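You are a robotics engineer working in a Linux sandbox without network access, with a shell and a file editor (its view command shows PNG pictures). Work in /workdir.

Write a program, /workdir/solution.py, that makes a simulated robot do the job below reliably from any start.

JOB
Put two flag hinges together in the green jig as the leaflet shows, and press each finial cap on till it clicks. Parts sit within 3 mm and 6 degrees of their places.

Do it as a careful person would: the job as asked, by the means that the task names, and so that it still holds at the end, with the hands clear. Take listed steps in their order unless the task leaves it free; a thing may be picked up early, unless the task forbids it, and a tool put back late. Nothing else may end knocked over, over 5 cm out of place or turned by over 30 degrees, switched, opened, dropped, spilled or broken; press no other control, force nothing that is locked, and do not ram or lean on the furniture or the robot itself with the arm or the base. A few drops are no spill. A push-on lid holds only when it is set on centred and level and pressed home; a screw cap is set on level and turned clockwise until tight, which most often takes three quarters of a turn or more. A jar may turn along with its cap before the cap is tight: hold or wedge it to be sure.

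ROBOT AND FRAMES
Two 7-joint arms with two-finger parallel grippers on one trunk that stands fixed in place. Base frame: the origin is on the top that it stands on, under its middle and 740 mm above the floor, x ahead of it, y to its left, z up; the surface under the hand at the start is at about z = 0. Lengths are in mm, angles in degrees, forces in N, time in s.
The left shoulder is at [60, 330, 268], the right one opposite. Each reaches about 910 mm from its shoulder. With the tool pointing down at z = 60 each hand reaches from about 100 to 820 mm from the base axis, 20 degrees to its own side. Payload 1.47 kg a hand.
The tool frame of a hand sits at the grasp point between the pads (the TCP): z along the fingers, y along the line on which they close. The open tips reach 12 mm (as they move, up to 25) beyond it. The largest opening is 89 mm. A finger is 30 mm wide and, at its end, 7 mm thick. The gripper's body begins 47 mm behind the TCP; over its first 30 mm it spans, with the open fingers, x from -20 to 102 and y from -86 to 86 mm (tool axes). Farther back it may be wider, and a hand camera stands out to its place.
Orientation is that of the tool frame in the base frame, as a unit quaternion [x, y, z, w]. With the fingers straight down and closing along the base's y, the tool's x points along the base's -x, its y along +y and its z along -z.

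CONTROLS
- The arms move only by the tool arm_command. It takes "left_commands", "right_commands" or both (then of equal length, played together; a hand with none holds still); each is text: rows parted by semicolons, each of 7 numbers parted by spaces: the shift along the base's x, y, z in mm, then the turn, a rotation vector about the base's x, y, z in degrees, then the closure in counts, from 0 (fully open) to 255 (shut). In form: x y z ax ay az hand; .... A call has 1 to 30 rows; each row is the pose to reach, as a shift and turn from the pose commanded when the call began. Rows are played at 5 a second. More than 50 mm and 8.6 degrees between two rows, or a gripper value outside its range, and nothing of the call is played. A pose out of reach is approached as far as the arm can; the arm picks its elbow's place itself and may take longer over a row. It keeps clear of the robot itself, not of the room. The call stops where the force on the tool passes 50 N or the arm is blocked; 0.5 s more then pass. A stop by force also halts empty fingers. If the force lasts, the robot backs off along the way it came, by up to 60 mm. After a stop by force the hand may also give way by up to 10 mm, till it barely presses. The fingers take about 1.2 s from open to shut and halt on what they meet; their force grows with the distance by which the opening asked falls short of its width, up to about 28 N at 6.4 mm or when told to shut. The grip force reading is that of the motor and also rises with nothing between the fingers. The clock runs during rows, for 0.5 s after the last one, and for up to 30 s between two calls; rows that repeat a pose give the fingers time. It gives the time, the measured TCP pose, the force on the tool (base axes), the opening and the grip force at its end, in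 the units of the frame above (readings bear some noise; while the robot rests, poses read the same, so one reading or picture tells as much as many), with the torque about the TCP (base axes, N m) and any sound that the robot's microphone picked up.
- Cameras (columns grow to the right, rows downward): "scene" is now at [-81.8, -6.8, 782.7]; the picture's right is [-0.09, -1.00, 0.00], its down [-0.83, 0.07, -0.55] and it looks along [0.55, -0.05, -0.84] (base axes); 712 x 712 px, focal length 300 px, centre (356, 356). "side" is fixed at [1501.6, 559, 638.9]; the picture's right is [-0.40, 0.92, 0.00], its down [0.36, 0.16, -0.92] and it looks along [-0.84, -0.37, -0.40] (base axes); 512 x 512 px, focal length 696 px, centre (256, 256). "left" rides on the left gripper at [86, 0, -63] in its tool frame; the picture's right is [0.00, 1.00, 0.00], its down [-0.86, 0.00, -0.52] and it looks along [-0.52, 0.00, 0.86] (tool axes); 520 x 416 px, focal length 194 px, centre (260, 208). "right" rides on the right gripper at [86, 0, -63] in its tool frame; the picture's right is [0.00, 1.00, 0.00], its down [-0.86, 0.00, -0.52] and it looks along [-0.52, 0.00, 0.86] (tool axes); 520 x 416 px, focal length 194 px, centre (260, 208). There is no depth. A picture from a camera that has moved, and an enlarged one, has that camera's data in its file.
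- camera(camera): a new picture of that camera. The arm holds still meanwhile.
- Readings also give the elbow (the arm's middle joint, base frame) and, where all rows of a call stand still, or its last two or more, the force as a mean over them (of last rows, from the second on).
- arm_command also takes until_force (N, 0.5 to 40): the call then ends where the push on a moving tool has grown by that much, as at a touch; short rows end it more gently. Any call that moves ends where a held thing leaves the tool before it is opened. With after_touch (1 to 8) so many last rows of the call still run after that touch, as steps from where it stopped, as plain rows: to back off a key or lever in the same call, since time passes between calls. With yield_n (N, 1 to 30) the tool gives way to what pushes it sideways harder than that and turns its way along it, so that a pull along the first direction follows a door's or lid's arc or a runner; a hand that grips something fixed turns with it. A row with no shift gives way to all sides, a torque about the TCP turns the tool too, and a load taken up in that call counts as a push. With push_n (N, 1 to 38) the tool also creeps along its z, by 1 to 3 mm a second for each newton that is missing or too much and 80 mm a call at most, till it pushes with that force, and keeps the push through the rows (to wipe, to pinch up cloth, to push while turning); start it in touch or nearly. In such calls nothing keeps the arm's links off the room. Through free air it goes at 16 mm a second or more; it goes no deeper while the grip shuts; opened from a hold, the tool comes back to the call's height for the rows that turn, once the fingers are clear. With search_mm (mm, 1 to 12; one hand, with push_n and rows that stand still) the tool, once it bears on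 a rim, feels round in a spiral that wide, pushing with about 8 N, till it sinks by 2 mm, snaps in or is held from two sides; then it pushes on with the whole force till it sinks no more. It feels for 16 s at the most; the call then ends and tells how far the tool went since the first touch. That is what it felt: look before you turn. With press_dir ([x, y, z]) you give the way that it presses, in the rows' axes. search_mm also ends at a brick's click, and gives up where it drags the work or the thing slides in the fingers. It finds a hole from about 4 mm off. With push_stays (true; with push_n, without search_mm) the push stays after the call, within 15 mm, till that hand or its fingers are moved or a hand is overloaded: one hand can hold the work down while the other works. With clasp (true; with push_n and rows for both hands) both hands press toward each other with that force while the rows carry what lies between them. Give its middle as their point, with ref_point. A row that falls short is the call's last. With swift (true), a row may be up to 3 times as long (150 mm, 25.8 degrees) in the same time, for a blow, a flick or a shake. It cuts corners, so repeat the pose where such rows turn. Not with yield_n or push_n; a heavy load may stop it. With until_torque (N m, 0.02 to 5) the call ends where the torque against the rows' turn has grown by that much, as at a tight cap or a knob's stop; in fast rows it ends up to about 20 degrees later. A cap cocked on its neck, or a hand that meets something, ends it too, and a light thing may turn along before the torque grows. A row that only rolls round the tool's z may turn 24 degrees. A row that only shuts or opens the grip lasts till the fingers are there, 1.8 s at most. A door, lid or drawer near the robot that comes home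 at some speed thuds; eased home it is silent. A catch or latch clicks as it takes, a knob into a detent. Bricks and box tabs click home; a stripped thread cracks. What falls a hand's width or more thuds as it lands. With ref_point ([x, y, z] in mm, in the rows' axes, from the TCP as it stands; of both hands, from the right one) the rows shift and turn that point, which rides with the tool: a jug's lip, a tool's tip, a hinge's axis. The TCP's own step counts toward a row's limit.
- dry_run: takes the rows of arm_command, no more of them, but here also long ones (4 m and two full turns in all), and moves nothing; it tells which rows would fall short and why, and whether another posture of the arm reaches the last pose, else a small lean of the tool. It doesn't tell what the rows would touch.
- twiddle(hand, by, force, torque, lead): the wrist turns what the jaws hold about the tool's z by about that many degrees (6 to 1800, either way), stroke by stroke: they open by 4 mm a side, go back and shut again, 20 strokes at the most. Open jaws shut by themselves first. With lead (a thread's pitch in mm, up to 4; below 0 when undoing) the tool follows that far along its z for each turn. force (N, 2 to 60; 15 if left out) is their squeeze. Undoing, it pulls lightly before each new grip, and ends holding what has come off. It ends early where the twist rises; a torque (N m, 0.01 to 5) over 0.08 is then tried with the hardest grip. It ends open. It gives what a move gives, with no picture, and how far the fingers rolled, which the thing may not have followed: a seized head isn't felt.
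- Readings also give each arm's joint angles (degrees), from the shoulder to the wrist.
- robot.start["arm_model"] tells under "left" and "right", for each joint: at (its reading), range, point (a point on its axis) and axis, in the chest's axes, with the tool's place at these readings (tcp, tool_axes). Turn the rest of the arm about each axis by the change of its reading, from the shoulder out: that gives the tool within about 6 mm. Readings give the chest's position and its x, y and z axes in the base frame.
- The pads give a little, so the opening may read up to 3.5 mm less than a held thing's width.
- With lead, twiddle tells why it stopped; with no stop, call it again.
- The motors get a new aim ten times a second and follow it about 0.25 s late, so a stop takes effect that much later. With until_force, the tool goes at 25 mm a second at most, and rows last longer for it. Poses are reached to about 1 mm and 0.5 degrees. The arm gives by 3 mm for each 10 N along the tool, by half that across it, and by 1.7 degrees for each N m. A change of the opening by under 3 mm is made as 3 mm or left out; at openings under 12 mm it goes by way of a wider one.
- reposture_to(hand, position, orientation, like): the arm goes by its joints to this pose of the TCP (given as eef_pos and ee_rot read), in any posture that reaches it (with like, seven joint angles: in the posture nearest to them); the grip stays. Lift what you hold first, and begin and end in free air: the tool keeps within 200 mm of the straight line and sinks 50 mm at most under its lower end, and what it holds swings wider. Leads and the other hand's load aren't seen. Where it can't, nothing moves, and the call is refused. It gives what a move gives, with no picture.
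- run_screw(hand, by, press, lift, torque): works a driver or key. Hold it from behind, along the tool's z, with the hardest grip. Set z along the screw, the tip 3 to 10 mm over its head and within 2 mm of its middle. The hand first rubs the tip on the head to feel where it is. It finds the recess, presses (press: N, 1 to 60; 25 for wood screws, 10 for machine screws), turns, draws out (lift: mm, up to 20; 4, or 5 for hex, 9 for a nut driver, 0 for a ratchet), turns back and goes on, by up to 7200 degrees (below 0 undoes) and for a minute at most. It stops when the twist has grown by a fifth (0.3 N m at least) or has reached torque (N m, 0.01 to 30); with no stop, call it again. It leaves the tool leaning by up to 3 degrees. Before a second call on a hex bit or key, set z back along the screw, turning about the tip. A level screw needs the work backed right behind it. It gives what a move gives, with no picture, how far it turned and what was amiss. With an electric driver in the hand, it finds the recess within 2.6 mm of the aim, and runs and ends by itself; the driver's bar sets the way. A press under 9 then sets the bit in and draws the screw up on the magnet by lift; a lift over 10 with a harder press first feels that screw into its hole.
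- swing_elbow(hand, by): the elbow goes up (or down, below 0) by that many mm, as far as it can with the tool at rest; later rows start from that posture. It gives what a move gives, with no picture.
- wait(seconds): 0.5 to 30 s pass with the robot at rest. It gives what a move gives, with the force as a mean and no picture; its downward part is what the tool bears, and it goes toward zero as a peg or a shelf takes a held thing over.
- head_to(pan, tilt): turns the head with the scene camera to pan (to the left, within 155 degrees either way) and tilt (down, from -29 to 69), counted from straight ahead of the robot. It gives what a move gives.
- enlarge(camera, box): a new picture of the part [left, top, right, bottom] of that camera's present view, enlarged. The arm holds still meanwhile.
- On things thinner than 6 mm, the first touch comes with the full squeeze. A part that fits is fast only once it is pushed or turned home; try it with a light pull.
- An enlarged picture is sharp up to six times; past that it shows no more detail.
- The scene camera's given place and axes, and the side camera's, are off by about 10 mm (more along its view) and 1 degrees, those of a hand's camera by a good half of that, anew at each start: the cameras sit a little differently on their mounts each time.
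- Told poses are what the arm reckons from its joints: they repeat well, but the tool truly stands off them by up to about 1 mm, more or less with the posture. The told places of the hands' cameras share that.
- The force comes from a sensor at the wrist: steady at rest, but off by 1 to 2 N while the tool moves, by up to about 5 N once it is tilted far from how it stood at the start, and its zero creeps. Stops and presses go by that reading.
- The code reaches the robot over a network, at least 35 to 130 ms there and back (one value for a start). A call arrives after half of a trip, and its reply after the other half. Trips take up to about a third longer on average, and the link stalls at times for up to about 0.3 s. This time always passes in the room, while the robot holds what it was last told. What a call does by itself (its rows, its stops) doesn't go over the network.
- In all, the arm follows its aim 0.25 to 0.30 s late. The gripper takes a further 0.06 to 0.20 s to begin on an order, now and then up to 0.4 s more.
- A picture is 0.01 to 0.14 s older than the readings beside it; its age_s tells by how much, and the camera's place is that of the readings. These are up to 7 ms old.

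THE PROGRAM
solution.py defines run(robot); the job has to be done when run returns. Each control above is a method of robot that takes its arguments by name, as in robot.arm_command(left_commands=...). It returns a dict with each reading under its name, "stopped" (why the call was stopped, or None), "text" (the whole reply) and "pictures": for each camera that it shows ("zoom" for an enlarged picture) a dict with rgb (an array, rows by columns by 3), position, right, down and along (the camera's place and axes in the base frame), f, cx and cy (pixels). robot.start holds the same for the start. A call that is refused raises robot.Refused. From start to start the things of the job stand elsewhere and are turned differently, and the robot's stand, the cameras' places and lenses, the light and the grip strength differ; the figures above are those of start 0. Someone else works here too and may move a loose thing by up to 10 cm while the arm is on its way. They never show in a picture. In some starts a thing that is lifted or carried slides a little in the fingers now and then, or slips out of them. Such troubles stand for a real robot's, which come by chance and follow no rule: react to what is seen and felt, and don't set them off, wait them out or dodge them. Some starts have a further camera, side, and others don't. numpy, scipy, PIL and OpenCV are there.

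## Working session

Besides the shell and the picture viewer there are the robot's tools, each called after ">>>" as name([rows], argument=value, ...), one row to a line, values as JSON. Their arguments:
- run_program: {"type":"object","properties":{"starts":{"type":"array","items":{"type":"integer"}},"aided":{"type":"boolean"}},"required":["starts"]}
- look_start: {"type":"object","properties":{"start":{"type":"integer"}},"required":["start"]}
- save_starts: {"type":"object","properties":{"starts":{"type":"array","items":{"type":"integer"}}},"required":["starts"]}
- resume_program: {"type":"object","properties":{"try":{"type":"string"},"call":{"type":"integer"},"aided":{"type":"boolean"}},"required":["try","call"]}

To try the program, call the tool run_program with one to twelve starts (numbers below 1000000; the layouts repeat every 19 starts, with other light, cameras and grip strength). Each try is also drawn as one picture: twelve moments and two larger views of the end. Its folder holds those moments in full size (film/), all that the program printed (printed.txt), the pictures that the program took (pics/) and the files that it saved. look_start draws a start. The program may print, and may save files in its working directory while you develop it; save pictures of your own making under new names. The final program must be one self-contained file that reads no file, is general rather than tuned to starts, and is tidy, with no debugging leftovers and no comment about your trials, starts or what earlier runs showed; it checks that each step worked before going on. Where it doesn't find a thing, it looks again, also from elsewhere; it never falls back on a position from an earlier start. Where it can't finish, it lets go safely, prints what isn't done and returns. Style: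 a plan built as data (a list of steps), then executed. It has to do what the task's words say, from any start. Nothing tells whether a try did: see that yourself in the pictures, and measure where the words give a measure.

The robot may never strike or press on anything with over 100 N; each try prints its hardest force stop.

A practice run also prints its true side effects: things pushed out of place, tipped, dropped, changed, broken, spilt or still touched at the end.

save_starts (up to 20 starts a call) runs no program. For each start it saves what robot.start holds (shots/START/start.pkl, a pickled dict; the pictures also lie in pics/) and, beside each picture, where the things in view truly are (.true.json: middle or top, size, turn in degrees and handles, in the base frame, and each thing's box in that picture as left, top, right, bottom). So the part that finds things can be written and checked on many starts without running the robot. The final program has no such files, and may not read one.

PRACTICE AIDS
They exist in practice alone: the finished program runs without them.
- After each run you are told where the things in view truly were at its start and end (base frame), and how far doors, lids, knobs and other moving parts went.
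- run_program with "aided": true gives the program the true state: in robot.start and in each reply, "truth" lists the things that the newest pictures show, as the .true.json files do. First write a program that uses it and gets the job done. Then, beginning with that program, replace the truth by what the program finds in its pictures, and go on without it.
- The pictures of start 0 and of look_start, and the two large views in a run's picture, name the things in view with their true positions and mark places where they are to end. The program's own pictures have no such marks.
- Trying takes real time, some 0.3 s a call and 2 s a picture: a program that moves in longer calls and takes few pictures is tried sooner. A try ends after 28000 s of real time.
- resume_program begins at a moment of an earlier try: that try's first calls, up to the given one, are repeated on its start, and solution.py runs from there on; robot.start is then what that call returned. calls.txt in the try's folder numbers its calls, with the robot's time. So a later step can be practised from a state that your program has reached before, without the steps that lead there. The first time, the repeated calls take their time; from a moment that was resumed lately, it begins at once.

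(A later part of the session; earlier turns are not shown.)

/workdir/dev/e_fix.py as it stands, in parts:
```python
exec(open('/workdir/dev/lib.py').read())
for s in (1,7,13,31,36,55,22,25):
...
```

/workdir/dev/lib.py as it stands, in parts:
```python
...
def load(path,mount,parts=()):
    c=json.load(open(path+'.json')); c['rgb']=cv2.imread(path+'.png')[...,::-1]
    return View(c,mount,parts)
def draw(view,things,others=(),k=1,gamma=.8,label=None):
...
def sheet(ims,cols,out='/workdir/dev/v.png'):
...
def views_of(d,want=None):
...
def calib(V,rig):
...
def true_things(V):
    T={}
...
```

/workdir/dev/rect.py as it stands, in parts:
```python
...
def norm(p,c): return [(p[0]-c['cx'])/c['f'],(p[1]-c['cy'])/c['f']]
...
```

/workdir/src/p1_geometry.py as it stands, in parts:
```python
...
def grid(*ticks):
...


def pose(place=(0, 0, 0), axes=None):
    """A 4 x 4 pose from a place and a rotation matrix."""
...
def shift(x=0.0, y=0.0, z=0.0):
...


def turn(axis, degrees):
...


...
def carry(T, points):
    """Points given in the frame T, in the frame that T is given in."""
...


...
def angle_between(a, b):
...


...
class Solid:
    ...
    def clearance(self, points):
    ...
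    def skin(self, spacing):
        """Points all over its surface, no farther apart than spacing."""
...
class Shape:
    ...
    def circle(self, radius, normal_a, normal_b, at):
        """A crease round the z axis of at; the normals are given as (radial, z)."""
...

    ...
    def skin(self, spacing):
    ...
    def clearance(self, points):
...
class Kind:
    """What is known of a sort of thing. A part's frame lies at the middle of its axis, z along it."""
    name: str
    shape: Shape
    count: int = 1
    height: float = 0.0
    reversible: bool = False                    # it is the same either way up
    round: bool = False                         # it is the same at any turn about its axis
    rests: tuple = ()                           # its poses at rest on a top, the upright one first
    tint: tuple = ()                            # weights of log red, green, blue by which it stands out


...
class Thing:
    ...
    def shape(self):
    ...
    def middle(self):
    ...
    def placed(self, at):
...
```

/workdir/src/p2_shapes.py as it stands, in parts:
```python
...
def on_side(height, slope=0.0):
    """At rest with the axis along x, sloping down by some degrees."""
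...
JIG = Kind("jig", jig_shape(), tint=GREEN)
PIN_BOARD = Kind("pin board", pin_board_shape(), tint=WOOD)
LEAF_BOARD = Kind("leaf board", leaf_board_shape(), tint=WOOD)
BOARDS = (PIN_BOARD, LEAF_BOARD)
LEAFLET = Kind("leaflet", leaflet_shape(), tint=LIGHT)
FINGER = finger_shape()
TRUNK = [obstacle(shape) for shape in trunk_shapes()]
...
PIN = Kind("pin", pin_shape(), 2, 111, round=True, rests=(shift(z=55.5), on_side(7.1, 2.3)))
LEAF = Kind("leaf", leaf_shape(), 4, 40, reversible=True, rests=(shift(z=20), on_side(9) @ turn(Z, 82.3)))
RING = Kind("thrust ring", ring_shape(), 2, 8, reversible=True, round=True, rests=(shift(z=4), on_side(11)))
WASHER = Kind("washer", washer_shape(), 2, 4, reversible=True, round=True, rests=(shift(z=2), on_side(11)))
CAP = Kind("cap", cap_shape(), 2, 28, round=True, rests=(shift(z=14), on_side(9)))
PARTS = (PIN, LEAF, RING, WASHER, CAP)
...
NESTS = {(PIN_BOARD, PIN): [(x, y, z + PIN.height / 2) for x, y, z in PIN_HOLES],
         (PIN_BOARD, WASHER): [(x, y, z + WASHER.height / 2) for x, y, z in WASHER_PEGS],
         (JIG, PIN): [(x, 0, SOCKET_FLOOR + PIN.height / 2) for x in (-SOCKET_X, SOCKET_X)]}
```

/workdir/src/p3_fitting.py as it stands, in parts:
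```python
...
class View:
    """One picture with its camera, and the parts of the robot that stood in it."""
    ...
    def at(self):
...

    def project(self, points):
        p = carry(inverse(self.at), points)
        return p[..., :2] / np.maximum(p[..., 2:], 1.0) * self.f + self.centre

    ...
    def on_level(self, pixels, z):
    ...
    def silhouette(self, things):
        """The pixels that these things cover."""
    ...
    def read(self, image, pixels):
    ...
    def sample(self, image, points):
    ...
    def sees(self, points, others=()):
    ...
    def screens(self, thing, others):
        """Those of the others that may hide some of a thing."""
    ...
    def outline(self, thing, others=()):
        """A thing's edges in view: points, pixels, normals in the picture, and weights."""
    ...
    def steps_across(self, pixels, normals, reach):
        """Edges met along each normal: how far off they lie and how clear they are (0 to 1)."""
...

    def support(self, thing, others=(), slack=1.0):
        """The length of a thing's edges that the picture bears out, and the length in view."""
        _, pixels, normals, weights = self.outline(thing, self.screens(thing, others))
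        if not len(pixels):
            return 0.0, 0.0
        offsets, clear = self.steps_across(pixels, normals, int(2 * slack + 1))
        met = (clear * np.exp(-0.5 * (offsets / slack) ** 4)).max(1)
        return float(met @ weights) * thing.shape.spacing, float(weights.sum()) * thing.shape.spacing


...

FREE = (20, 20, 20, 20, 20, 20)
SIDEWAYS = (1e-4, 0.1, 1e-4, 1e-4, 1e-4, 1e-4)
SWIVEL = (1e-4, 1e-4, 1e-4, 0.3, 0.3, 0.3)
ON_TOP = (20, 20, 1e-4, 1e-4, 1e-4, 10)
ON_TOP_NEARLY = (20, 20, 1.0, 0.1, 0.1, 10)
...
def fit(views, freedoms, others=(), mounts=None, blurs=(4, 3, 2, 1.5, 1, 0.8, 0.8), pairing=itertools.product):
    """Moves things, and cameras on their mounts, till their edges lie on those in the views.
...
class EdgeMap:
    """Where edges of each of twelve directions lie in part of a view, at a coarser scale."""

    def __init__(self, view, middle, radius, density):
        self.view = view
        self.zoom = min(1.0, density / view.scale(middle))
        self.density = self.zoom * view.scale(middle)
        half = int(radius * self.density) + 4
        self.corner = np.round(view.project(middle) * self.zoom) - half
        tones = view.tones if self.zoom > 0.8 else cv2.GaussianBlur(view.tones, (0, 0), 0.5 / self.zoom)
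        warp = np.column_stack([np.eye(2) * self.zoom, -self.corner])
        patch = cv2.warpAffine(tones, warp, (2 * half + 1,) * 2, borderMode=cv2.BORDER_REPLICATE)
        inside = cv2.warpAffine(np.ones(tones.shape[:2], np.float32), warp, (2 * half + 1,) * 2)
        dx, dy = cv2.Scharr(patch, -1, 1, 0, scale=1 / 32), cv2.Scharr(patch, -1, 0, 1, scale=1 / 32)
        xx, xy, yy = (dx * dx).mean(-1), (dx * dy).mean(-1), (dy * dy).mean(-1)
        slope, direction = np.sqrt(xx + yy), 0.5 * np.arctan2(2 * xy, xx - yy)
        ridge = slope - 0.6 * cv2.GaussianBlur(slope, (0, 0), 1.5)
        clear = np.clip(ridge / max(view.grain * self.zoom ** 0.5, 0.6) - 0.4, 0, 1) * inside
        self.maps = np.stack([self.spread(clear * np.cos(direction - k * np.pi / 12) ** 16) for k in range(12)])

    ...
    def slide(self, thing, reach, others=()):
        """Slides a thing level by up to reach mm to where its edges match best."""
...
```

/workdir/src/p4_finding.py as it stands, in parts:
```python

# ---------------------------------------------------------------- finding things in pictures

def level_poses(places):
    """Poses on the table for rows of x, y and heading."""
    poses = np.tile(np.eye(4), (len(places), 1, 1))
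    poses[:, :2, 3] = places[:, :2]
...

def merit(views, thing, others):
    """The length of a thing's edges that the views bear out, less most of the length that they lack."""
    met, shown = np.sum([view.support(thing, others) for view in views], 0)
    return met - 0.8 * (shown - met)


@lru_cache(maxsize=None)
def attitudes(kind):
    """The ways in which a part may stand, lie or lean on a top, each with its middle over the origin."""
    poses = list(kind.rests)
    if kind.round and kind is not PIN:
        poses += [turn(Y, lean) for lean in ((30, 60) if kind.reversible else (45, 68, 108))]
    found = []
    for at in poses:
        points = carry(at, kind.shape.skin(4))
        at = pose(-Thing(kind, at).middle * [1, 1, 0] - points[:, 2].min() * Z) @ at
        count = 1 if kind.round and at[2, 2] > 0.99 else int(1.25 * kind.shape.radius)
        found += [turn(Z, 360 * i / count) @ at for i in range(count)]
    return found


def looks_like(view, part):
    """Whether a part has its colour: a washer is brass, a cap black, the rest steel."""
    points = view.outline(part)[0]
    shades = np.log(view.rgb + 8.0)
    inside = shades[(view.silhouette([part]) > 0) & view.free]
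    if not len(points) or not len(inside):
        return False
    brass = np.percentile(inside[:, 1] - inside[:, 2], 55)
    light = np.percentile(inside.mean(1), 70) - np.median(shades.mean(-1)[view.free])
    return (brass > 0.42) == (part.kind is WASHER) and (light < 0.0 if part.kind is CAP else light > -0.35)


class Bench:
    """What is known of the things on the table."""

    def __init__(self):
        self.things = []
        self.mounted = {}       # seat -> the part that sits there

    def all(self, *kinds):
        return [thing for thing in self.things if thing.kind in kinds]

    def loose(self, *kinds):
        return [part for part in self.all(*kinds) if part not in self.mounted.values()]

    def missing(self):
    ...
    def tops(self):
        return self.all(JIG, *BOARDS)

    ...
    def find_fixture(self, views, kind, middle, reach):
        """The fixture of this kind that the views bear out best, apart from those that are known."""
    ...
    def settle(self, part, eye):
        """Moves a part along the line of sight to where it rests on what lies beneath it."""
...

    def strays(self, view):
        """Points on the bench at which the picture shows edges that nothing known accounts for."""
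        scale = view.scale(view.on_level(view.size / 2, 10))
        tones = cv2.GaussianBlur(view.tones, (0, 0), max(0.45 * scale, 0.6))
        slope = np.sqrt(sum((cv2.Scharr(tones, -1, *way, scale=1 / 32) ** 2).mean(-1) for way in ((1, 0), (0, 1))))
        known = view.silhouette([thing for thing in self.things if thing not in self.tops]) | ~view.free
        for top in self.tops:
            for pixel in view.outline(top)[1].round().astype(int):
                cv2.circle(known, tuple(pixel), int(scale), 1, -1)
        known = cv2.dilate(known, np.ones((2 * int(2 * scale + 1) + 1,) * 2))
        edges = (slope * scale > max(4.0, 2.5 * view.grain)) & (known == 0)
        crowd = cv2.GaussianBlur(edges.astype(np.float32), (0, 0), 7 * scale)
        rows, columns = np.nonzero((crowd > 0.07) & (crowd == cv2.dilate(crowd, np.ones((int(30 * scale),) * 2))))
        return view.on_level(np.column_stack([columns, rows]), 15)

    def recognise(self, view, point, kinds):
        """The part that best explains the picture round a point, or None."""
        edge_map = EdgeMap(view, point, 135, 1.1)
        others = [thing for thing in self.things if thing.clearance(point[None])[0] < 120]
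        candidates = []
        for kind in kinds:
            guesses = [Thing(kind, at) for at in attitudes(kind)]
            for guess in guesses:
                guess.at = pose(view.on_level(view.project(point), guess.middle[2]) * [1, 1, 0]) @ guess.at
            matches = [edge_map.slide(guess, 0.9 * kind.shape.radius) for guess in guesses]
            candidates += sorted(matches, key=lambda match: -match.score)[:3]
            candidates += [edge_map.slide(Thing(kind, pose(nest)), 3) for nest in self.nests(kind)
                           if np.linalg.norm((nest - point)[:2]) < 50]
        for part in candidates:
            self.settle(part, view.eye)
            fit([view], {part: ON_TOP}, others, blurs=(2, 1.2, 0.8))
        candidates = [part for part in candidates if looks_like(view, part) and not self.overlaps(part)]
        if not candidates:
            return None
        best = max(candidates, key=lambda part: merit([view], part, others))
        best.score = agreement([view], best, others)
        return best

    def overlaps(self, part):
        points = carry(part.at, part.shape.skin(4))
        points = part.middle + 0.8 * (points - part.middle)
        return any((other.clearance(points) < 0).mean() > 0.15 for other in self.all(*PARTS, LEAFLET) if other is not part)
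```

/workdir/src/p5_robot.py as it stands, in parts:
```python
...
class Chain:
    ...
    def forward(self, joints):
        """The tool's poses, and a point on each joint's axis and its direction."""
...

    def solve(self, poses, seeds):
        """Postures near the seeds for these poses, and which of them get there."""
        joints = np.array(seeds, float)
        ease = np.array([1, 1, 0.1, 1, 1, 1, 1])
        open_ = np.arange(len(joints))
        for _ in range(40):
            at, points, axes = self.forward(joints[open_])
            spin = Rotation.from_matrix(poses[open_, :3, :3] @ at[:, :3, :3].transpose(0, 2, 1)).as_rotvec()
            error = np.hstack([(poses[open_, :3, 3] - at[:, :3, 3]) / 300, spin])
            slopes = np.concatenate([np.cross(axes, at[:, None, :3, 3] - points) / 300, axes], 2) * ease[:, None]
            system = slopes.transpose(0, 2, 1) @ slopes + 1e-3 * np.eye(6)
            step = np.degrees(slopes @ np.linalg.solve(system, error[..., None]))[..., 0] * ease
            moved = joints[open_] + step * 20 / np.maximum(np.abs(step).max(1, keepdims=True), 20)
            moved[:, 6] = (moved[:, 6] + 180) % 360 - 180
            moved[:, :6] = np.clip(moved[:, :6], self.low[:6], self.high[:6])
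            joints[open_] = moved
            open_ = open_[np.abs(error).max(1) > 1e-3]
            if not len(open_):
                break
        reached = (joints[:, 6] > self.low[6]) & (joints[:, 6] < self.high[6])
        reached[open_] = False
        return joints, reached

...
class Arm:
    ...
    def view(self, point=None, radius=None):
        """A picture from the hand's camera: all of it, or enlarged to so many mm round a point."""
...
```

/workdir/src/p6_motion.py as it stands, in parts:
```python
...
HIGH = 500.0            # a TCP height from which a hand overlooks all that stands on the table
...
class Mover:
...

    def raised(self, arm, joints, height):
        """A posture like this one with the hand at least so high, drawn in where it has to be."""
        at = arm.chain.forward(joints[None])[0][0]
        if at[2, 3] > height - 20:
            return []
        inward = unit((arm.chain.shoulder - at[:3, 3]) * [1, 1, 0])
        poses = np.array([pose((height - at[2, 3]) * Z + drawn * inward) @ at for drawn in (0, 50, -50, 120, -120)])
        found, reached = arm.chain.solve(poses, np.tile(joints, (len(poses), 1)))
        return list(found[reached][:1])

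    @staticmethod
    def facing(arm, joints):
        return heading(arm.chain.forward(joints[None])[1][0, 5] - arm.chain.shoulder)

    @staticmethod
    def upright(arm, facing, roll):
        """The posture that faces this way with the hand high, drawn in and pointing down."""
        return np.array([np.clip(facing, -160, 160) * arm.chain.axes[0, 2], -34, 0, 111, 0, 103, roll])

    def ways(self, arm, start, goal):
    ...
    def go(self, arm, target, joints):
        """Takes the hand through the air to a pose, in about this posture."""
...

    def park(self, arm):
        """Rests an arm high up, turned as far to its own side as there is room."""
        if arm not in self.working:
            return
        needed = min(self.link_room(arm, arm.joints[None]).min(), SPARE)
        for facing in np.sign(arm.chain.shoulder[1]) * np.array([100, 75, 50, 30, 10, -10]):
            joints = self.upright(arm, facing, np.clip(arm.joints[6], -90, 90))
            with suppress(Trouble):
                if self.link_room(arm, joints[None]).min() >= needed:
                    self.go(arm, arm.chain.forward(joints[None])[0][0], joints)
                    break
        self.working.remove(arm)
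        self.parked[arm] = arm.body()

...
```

```bash
cd /workdir
python3 - <<'E'
p='/workdir/src/p6_motion.py'; s=open(p).read()
a=s.index('    @staticmethod\n    def roll('); b=s.index('    def park(')
s=s[:a]+'''    def take_posture(self, arm, joints):
        self.go(arm, arm.chain.forward(joints[None])[0][0], joints)

    def roll(self, arm, angle):
        """Turns the last joint alone."""
        if abs(angle - arm.joints[6]) > 10:
            self.take_posture(arm, np.append(arm.joints[:6], angle))

    def rise(self, arm):
        """Lifts a hand over all that may stand on the table, with no turn of the shoulder."""
        for joints in self.raised(arm, arm.joints, HIGH, stiff=0):
            self.take_posture(arm, joints)

'''+s[b:]
s=s.replace("def raised(self, arm, joints, height):","def raised(self, arm, joints, height, stiff=2):")
s=s.replace("""        found, reached = arm.chain.solve(poses, np.tile(joints, (len(poses), 1)))
        return list""","""        found, reached = arm.chain.solve(poses, np.tile(joints, (len(poses), 1)), stiff)
        return list""")
s=s.replace("self.go(arm, arm.chain.forward(joints[None])[0][0], joints)\n                    break","self.take_posture(arm, joints)\n                    break")
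open(p,'w').write(s)
p='/workdir/src/p5_robot.py'; s=open(p).read()
s=s.replace('''    def solve(self, poses, seeds):
        """Postures near the seeds for these poses, and which of them get there."""''','''    def solve(self, poses, seeds, stiff=2):
        """Postures near the seeds for these poses, and which of them get there; the stiff joint hardly turns."""''')
s=s.replace("ease = np.array([1, 1, 0.1, 1, 1, 1, 1])","ease = np.where(np.arange(7) == stiff, 0.1, 1.0)")
open(p,'w').write(s)
p='/workdir/dev/lib.py'; s=open(p).read()
s+='''KN={'headed hinge pin':PIN,'flag leaf':LEAF,'red thrust ring':RING,'brass washer':WASHER,'black finial cap':CAP}
def survey_data(s):
    "calibrated tiles and a bench with the fixtures (cached)"
    rig,V=views_of(glob.glob(f'/workdir/runs/00[89]_start{s}')[0]); TT=true_things(V); f=f'/tmp/sv{s}.pkl'
    FX=(JIG,LEAFLET,PIN_BOARD,LEAF_BOARD); b=Bench()
    W=[v for v in V.values() if v.arm and v.whole]; T=[V[v.n+1] for v in W]
    if not os.path.exists(f):
        calib(V,rig)
        J=b.find_fixture(W,JIG,np.array([250,0]),600); b.things.append(J)
        fit(T,{J:ON_TOP_NEARLY},mounts={a.mount:SWIVEL for a in rig.arms},blurs=(6,5,4,3,3,2,2,1.5,1.5,1,1))
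        for k,nm in zip(FX[1:],('hinge pair','pin board','leaf board')):
            t=[t for t in TT if nm in t['name']][-1]; B=Thing(k,level_poses(np.array([[*t['centre'][:2],t['yaw']]]))[0]); fit(W+T,{B:ON_TOP},b.things); b.things.append(B)
        fit(T,{t:ON_TOP for t in b.tops},mounts={a.mount:SWIVEL for a in rig.arms})
        pickle.dump(([a.mount.error for a in rig.arms],[t.at for t in b.things]),open(f,'wb'))
    E,A=pickle.load(open(f,'rb'))
    for a,e in zip(rig.arms,E): a.mount.error=e
    for v in T: v.__dict__.pop('free',None)
    b.things=[Thing(k,a) for k,a in zip(FX,A)]
    return b,T,[t for t in TT if t['name'] in KN]
'''
open(p,'w').write(s)
E
cat > dev/e_parts.py <<'E'
exec(open('/workdir/dev/lib.py').read())
ims=[]
for s in map(int,sys.argv[1:]):
    b,T,TT=survey_data(s)
    for v in T:
        P=b.strays(v); im=draw(v,b.things)
        for p in P: cv2.circle(im,tuple(v.project(p).astype(int)),8,(255,0,255),2)
        ims.append(cv2.resize(im,None,fx=.6,fy=.6,interpolation=cv2.INTER_AREA))
sheet(ims,5)
E
(python3 dev/e_parts.py 4 38 41 43 48 & python3 dev/e_parts.py 49 50 51 53 55; wait); python3 dev/e_parts.py 46 43
```

```text
(no output)
```

View /workdir/dev/v.png

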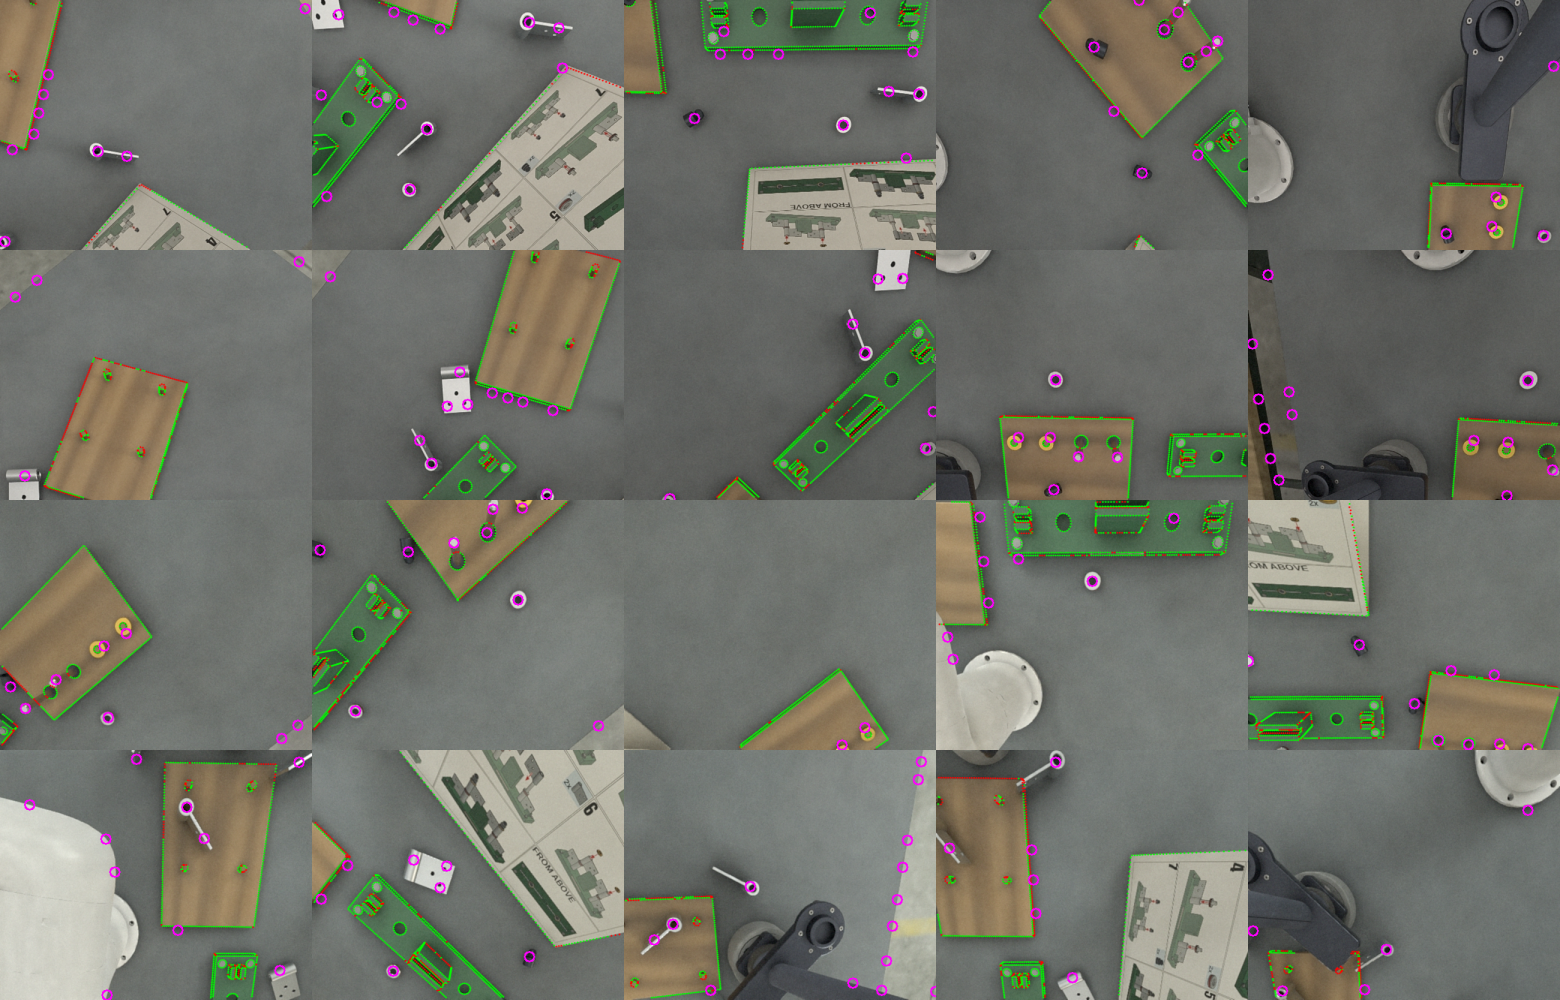

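```bash
cd /workdir && python3 - <<'E'
p='/workdir/src/p4_finding.py'; s=open(p).read()
a=s.index('    def strays('); b=s.index('    def recognise(')
s=s[:a]+'''    def strays(self, view):
        """Points on the bench round which edges run both ways that nothing known accounts for."""
        scale = view.scale(view.on_level(view.size / 2, 10))
        tones = cv2.GaussianBlur(view.tones, (0, 0), max(0.45 * scale, 0.6))
        dx, dy = (cv2.Scharr(tones, -1, *way, scale=scale / 32) for way in ((1, 0), (0, 1)))
        known = view.silhouette([thing for thing in self.things if thing not in self.tops]) | ~view.free
        for top in self.tops:
            for pixel in view.outline(top)[1].round().astype(int):
                cv2.circle(known, tuple(pixel), int(scale), 1, -1)
        known = cv2.dilate(known, np.ones((2 * int(2 * scale + 1) + 1,) * 2))
        square = (dx * dx + dy * dy).mean(-1)
        edges = (square > max(3.5, 2.5 * view.grain) ** 2) * (known == 0) / (square + 1e-6)
        xx, xy, yy = (cv2.GaussianBlur(edges * product.mean(-1), (0, 0), 8 * scale)
                      for product in (dx * dx, dx * dy, dy * dy))
        crowd = xx + yy - np.hypot(xx - yy, 2 * xy)
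        rows, columns = np.nonzero((crowd > 0.04) & (crowd == cv2.dilate(crowd, np.ones((int(30 * scale),) * 2))))
        return view.on_level(np.column_stack([columns, rows])[np.argsort(-crowd[rows, columns])], 15)

'''+s[b:]
open(p,'w').write(s)
E
cat > dev/e_parts.py <<'E'
exec(open('/workdir/dev/lib.py').read())
ims=[]; good={}; bad=[]
for s in map(int,sys.argv[2:]):
    b,T,TT=survey_data(s); t0=time.time(); n=0
    for v in T:
        for p in b.strays(v):
            r=b.recognise(v,p,PARTS); n+=1
            near=min(TT,key=lambda t:np.linalg.norm(v.project(np.array(t['centre']))-v.project(p))); dn=np.linalg.norm(v.project(np.array(near['centre']))-v.project(p))
            ok=False
            if r:
                t=min([t for t in TT if KN[t['name']] is r.kind],key=lambda t:np.linalg.norm(r.middle-t['centre'])); e=np.linalg.norm(r.middle-t['centre'])
                tilt=angle_between(r.at[:3,2],Z); ok=e<8 and abs(min(tilt,180-tilt)-min(t['tilt'],180-t['tilt']))<26
                if ok: good.setdefault(r.kind.name,[]).append((r.score,e))
            px=v.project(p); inner=(np.minimum(px,v.size-px)>35).all()
            if inner and ((not ok and r and r.score>.5) or (dn<18 and not(ok and r.score>.5))):
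                im=draw(v,[r] if r else [],k=2); c=(2*px).astype(int); im=np.pad(im,((80,80),(80,80),(0,0)))[c[1]:c[1]+160,c[0]:c[0]+160].copy()
                cv2.putText(im,f'{s}.{v.n} '+(f'{r.kind.name[-4:]} {r.score:.2f}' if r else '-'),(2,12),0,.45,(0,255,255)); ims.append(im)
    print(s,n,'%.1fs'%(time.time()-t0))
for k,g in good.items(): print(k,len(g),np.percentile(np.array(g),[5,25,50,90],axis=0).T.tolist().__repr__()[:0],np.percentile(np.array(g)[:,0],[5,25,50]),np.percentile(np.array(g)[:,1],[50,90]))
sheet(ims[:50],10,sys.argv[1]); print(len(ims))
E
export OMP_NUM_THREADS=1 OPENBLAS_NUM_THREADS=1; (python3 dev/e_parts.py dev/v.png 4 38 41 43 46 48 & python3 dev/e_parts.py dev/v2.png 49 50 51 53 55; wait)
```

```text
49 53 37.9s
50 48 35.1s
51 37 26.0s
53 52 38.2s
55 51 37.5s
cap 12  [0.5  0.61 0.65] [1.06 6.91]
pin 13  [0.59 0.69 0.73] [1.01 2.9 ]
washer 25  [0.72 0.8  0.89] [0.83 1.14]
thrust ring 19  [0.7  0.78 0.79] [1.31 1.57]
leaf 73  [0.54 0.65 0.73] [1.32 2.26]
40
4 52 38.0s
38 45 34.7s
41 52 36.8s
43 56 40.7s
46 66 48.2s
48 38 26.3s
cap 14  [0.55 0.62 0.65] [1.46 2.39]
pin 18  [0.63 0.65 0.66] [1.02 1.51]
washer 34  [0.79 0.84 0.89] [0.95 1.35]
thrust ring 22  [0.54 0.78 0.83] [1.1  1.92]
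leaf 93  [0.6  0.66 0.7 ] [1.09 2.8 ]
50
```

View /workdir/dev/v.png

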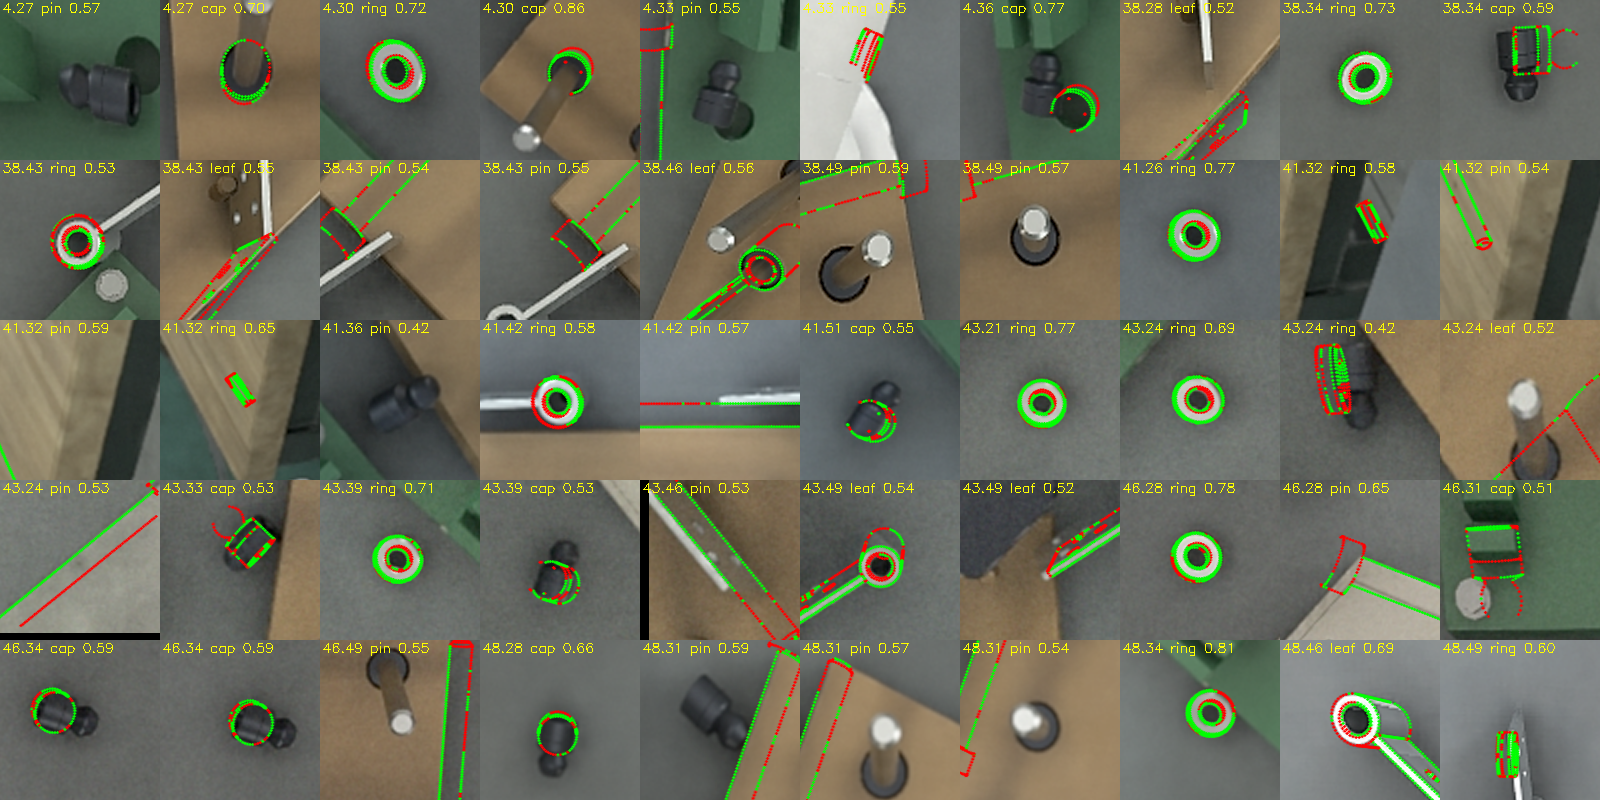

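```bash
cd /workdir && python3 - <<'E'
p='/workdir/src/p4_finding.py'; s=open(p).read()
a=s.index('def merit('); b=s.index('class Bench:')
s=s[:a]+'''@lru_cache(maxsize=None)
def attitudes(kind):
    """The ways in which a part may stand, lie or lean on a top, each at all headings, over the origin."""
    groups = []
    for at in (*kind.rests, *(turn(Y, lean) for lean in kind.leans)):
        at = pose(-Thing(kind, at).middle * [1, 1, 0] - carry(at, kind.shape.skin(4))[:, 2].min() * Z) @ at
        count = 1 if kind.round and at[2, 2] > 0.99 else int(1.25 * kind.shape.radius)
        groups.append([turn(Z, 360 * i / count) @ at for i in range(count)])
    return groups


def has_its_colour(view, part):
    """A washer is brass, a cap black, and the rest steel."""
    covered = view.silhouette([part])
    width = 2 * int(8 * view.scale(part.middle)) + 1
    around = cv2.dilate(covered, np.ones((width, width))) - covered
    inside, outside = (np.log(view.rgb[(mask > 0) & view.free] + 8.0) for mask in (covered, around))
    if not len(inside) or not len(outside):
        return False
    brass = np.percentile(inside[:, 1] - inside[:, 2], 55) > 0.45
    light = np.percentile(inside.mean(1), 60 if part.kind is CAP else 92) - np.median(outside.mean(1))
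    return brass == (part.kind is WASHER) and (light < 0.05 if part.kind is CAP else light > -0.1)


class Strays:
    """The edges in a view that the known things do not account for."""

    def __init__(self, view, things):
        self.view = view
        self.scale = view.scale(view.on_level(view.size / 2, 15))
        lines = np.zeros(view.size[::-1], np.uint8)
        for thing in things:
            for pixel in view.outline(thing, view.screens(thing, things))[1].round().astype(int):
                cv2.circle(lines, tuple(pixel), int(0.5 * thing.shape.spacing * self.scale + 1), 1, -1)
        self.known = lines | view.silhouette([thing for thing in things if thing.kind not in TOPS]) | ~view.free
        tones = cv2.GaussianBlur(view.tones, (0, 0), max(0.45 * self.scale, 0.6))
        dx, dy = (cv2.Scharr(tones, -1, *way, scale=self.scale / 32) for way in ((1, 0), (0, 1)))
        self.products = [product.mean(-1) for product in (dx * dx, dx * dy, dy * dy)]
        least = 10 * max(3.0, 2.2 * view.grain)
        edges = cv2.Canny(np.int16(10 * dx), np.int16(10 * dy), least, 1.4 * least, L2gradient=True)
        self.edges = (edges > 0) & (cv2.dilate(self.known, np.ones((2 * int(self.scale + 0.5) + 1,) * 2)) == 0)

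    def crowds(self):
        """Points on the bench round which such edges run both ways, the clearest first."""
        weights = self.edges * self.scale / (self.products[0] + self.products[2] + 1e-6)
        xx, xy, yy = (cv2.GaussianBlur(weights * product, (0, 0), 8 * self.scale) for product in self.products)
        crowd = xx + yy - np.hypot(xx - yy, 2 * xy)
        peaks = (crowd > 0.018) & (crowd == cv2.dilate(crowd, np.ones((int(30 * self.scale),) * 2)))
        return self.view.on_level(np.argwhere(peaks)[np.argsort(-crowd[peaks]), ::-1], 15)

    def merit(self, part, others):
        """The length of the edges that a part would account for, less that of its edges that are lacking."""
        met, shown = self.view.support(part, others, self.known)
        covered = cv2.dilate(self.view.silhouette([part]), np.ones((5, 5))) > 0
        return 0.5 * met - 0.8 * (shown - met) + 0.8 * self.edges[covered].sum() / self.scale


'''+s[b:]
a=s.index('    def strays('); b=s.index('    def overlaps(')
s=s[:a]+'''    def guesses(self, strays, point, kind):
        """Poses round a point in which a part would roughly match the stray edges of one view."""
        edge_map = EdgeMap(strays.view, point, 2.2 * kind.shape.radius + 20, strays.known)
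        for group in attitudes(kind):
            parts = [Thing(kind, at) for at in group]
            place = strays.view.on_level(strays.view.project(point), parts[0].middle[2]) * [1, 1, 0]
            matches = [edge_map.slide(part.placed(pose(place) @ part.at), 0.9 * kind.shape.radius) for part in parts]
            peaks = [match for i, match in enumerate(matches)
                     if match.score >= max(0.2, matches[i - 1].score, matches[(i + 1) % len(matches)].score)]
            for match in sorted(peaks, key=lambda peak: -peak.score)[:2]:
                self.settle(match, strays.view.eye)
                yield match

    def best_of(self, evidence, candidates, others):
        """Fits the candidates to the views; gives the one that accounts best for their stray edges, or None."""
        views = [strays.view for strays in evidence]

        def merit(part):
            return sum(strays.merit(part, others) for strays in evidence)

        coarse = [view.shrunk(view.scale(candidates[0].middle) / 1.2) for view in views] if candidates else []
        for part in candidates:
            fit(coarse, {part: RESTING}, others, blurs=(2.5, 1.6, 1))
        candidates = [part for part in candidates if has_its_colour(views[0], part)]
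        candidates = sorted(candidates, key=lambda part: -agreement(coarse, part, others))[:8]
        for part in candidates:
            fit(views, {part: FREE}, others, blurs=(3, 2, 1.5, 1, 0.8, 0.8))
            part.score = agreement(views, part, others)
        candidates = [part for part in candidates if part.score > SEEN and merit(part) > 0 and fits_in(part, others)]
        return max(candidates, key=merit, default=None)
'''
s=s.replace('''class Strays:''','''def fits_in(part, others):
    """Whether a part can be where it seems to be: on something, and not in it."""
    points = carry(part.at, part.shape.skin(4))
    room = clearance(points, others, 6)
    return room.min() < 5 and (room < -2).mean() < 0.15 + 0.2 * (part.kind is PIN)


class Strays:''')
s=s.replace("self.all(JIG, *BOARDS)","self.all(*TOPS)")
s=s.replace("# ---------------------------------------------------------------- finding things in pictures\n","# ---------------------------------------------------------------- finding things in pictures\n\nSEEN = 0.45             # the agreement with the pictures from which a part counts as seen\n\n")
open(p,'w').write(s)
p='/workdir/src/p2_shapes.py'; s=open(p).read()
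s=s.replace("BOARDS = (PIN_BOARD, LEAF_BOARD)\n","BOARDS = (PIN_BOARD, LEAF_BOARD)\nTOPS = (JIG, *BOARDS)\n")
s=s.replace("rests=(shift(z=20), on_side(9) @ turn(Z, 82.3)))","rests=(shift(z=20), on_side(9) @ turn(Z, 82.3)),\n            leans=(-17, 17))")
s=s.replace("rests=(shift(z=4), on_side(11)))","rests=(shift(z=4), on_side(11)),\n            leans=(30, 60))")
s=s.replace("rests=(shift(z=2), on_side(11)))","rests=(shift(z=2), on_side(11)),\n              leans=(30, 60))")
s=s.replace("rests=(shift(z=14), on_side(9)))","rests=(shift(z=14), on_side(9)), leans=(45, 68, 108))")
open(p,'w').write(s)
p='/workdir/src/p1_geometry.py'; s=open(p).read()
s=s.replace("    tint: tuple = () ","    leans: tuple = ()                           # degrees by which it may lean when something props it\n    tint: tuple = () ")
open(p,'w').write(s)
p='/workdir/src/p3_fitting.py'; s=open(p).read()
a=s.index('    def support('); b=s.index('FREE = ')
s=s[:a]+'''    def support(self, thing, others=(), ignored=None):
        """The length of a thing's edges that the picture bears out, and the length in view."""
        _, pixels, normals, weights = self.outline(thing, self.screens(thing, others))
        if not len(pixels):
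            return 0.0, 0.0
        if ignored is not None:
            weights = weights * (self.read(ignored, pixels) == 0)
        slack = max(1.0, 0.25 * self.scale(thing.middle))
        offsets, clear = self.steps_across(pixels, normals, int(2 * slack + 1))
        met = (clear * np.exp(-0.5 * (offsets / slack) ** 4)).max(1)
        return float(met @ weights) * thing.shape.spacing, float(weights.sum()) * thing.shape.spacing


def agreement(views, thing, others=()):
    """The share of a thing's edges that the views bear out; low where little of it is in view."""
    met, shown = np.sum([view.support(thing, others) for view in views], 0)
    return met / max(shown, 0.8 * thing.shape.radius * len(views) ** 0.5)


'''+s[b:]
s=s.replace("FREE = (20, 20, 20, 20, 20, 20)\n","FREE = (20, 20, 20, 20, 20, 20)\nRESTING = (20, 20, 3, 6, 6, 20)\n")
s=s.replace('''    def project(self, points):''','''    def shrunk(self, times):
        """The same view at a coarser scale."""
        if times < 1.3:
            return self
        rgb = cv2.resize(self.rgb, None, fx=1 / times, fy=1 / times, interpolation=cv2.INTER_AREA)
        lens = {key: self.picture[key] / times for key in ("f", "cx", "cy")}
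        return View({**self.picture, **lens, "rgb": rgb}, self.mount, self.robot_parts)

    def project(self, points):''')
s=s.replace('''    def __init__(self, view, middle, radius, density):
        self.view = view
        self.zoom = min(1.0, density / view.scale(middle))''','''    def __init__(self, view, middle, radius, known, density=1.1):
        self.view = view
        self.zoom = min(1.0, density / view.scale(middle))''')
s=s.replace("cv2.warpAffine(np.ones(tones.shape[:2], np.float32), warp","cv2.warpAffine(1 - 0.7 * known, warp")
open(p,'w').write(s)
E
cat > dev/e_parts.py <<'E'
exec(open('/workdir/dev/lib.py').read())
ims=[]; good={}; bad=[]
for s in map(int,sys.argv[2:]):
    b,T,TT=survey_data(s); t0=time.time(); n=0; FX=list(b.things)
    FX+=[Thing(k,pose(x)) for k in(PIN,WASHER) for x in carry(FX[2].at,NESTS[PIN_BOARD,k])]
    for v in T:
        b.things=list(FX); S=Strays(v,b.things)
        for p in S.crowds():
            px=v.project(p)
            if (np.minimum(px,v.size-px)<35).any() or v.sample(cv2.dilate(v.silhouette(b.all(*PARTS)),np.ones((15,15))),p): continue
            o=[w for w in T if w is not v and w.sees(p+grid((-30,30),(-30,30),(0,)),FX[1:2]).all()]
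            if not o: continue
            w=min(o,key=lambda w:abs(angle_between(w.eye-p,v.eye-p)-25))
            r=b.best_of([S,Strays(w,b.things)],[g for k in (LEAF,RING,CAP) for g in b.guesses(S,p,k)],b.things); n+=1
            near=min(TT,key=lambda t:np.linalg.norm(v.project(np.array(t['centre']))-px)); dn=np.linalg.norm(v.project(np.array(near['centre']))-px)
            ok=False
            if r:
                t=min([t for t in TT if KN[t['name']] is r.kind],key=lambda t:np.linalg.norm(r.middle-t['centre'])); e=np.linalg.norm(r.middle-t['centre'])
                tilt=angle_between(r.at[:3,2],Z); dt=abs(min(tilt,180-tilt)-min(t['tilt'],180-t['tilt'])); ok=e<5 and dt<15
                if ok: good.setdefault(r.kind.name,[]).append((r.score,e,dt))
                b.things.append(r); S=Strays(v,b.things)
            if (r and not ok) or (dn<18 and not ok):
                im=draw(v,[r] if r else [],k=2); c=(2*px).astype(int); im=np.pad(im,((80,80),(80,80),(0,0)))[c[1]:c[1]+160,c[0]:c[0]+160].copy()
                cv2.putText(im,f'{s}.{v.n} '+(f'{r.kind.name[-4:]} {r.score:.2f}' if r else '-'),(2,12),0,.45,(0,255,255)); ims.append(im)
                if r: cv2.putText(im,f'e{e:.0f} t{dt:.0f}',(2,152),0,.45,(0,255,255))
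    print(s,n,'%.1fs'%(time.time()-t0),end='; ')
for k,g in good.items(): g=np.array(g); print(k,len(g),np.percentile(g[:,0],[0,25,50]),np.percentile(g[:,1],[50,90]),np.percentile(g[:,2],[50,90]))
sheet(ims[:50],8,sys.argv[1]); print(len(ims))
E
cat > dev/e_parts.sh <<'E'
cd /workdir; export OMP_NUM_THREADS=1 OPENBLAS_NUM_THREADS=1; (python3 dev/e_parts.py /tmp/v1.png 4 38 41 43 46 48 & python3 dev/e_parts.py /tmp/v2.png 49 50 51 53 55; wait); python3 -c "
import cv2,numpy as np
cv2.imwrite('dev/v.png',np.vstack([cv2.imread(f'/tmp/v{i}.png') for i in(1,2)]))"
E
sh dev/e_parts.sh
```

```text
49 18 23.8s; 50 25 37.5s; 51 22 32.6s; 53 40 55.4s; 55 25 34.0s; cap 14 [0.59 0.62 0.63] [1.2  2.77] [0.56 7.78]
thrust ring 16 [0.7  0.76 0.78] [2.08 2.75] [5.96 8.16]
leaf 36 [0.53 0.69 0.73] [1.48 3.02] [0.61 1.96]
4
4 20 29.0s; 38 23 36.4s; 41 19 27.8s; 43 48 68.5s; 46 42 62.9s; 48 13 19.1s; cap 16 [0.46 0.54 0.63] [1.44 2.35] [1.02 3.56]
thrust ring 18 [0.71 0.77 0.79] [1.7  2.85] [ 4.49 10.14]
leaf 34 [0.54 0.68 0.73] [1.36 2.12] [0.49 2.21]
14
```

View /workdir/dev/v.png

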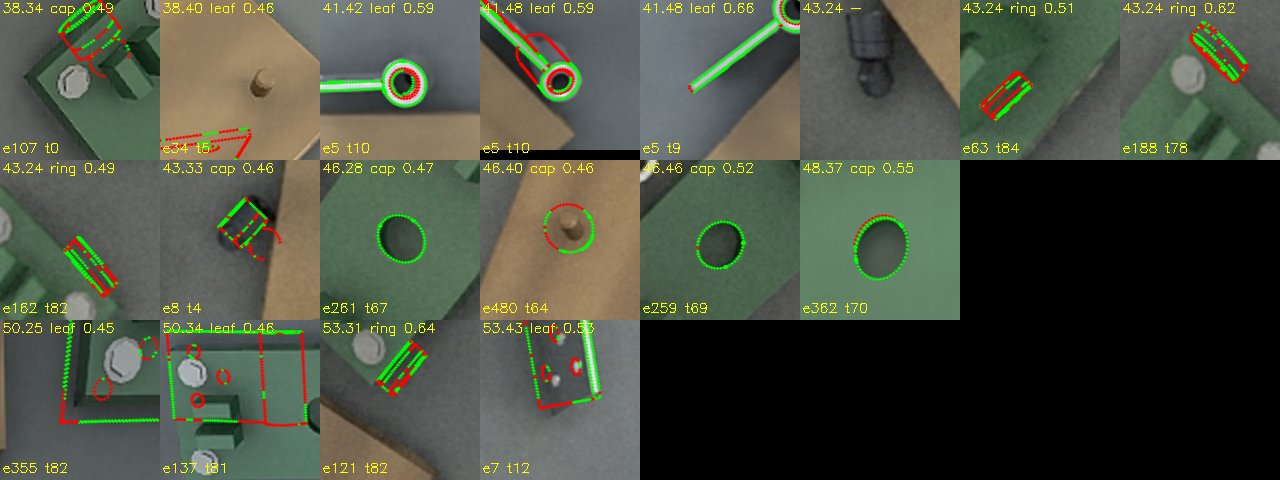

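```bash
cd /workdir && python3 - <<'E'
p='/workdir/dev/e_parts.py'; s=open(p).read()
s=s.replace("r=b.best_of([S,Strays(w,b.things)],","EV=[S,Strays(w,b.things)]; r=b.best_of(EV,")
s=s.replace("                if ok: good","                m=sum(x.merit(r,b.things) for x in EV)/r.shape.radius/2\n                if not ok: print('bad',s,v.n,r.kind.name,'%.2f e%.0f'%(m,e))\n                if ok: good").replace("(r.score,e,dt)","(m,e,dt)").replace("[0,25,50]","[0,10,25,50]")
open(p,'w').write(s)
E
sh dev/e_parts.sh
```

```text
49 18 24.8s; bad 50 25 leaf 0.33 e355
bad 50 34 leaf 0.53 e137
50 25 36.8s; 51 22 31.5s; bad 53 31 thrust ring 1.47 e121
bad 53 43 leaf 8.56 e7
53 40 56.5s; 55 25 31.1s; cap 14 [7.9  8.1  8.65 9.32] [1.2  2.77] [0.56 7.78]
thrust ring 16 [ 6.2   7.31  8.98 10.33] [2.08 2.75] [5.96 8.16]
leaf 36 [5.56 6.22 7.12 7.65] [1.48 3.02] [0.61 1.96]
4
4 20 29.6s; bad 38 34 cap 0.31 e107
bad 38 40 leaf 2.03 e34
38 23 35.3s; bad 41 42 leaf 4.64 e5
bad 41 48 leaf 4.60 e5
bad 41 48 leaf 7.12 e5
41 19 25.8s; bad 43 24 thrust ring 0.88 e63
bad 43 24 thrust ring 1.12 e188
bad 43 24 thrust ring 0.81 e162
bad 43 33 cap 5.48 e8
43 48 68.2s; bad 46 28 cap 0.21 e261
bad 46 40 cap 0.27 e480
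bad 46 46 cap 0.41 e259
46 42 61.5s; bad 48 37 cap 0.17 e362
48 13 17.9s; cap 16 [5.29 5.53 6.42 8.39] [1.44 2.35] [1.02 3.56]
thrust ring 18 [ 7.    8.76  9.49 10.15] [1.7  2.85] [ 4.49 10.14]
leaf 34 [5.67 6.15 6.47 8.1 ] [1.36 2.12] [0.49 2.21]
14
```

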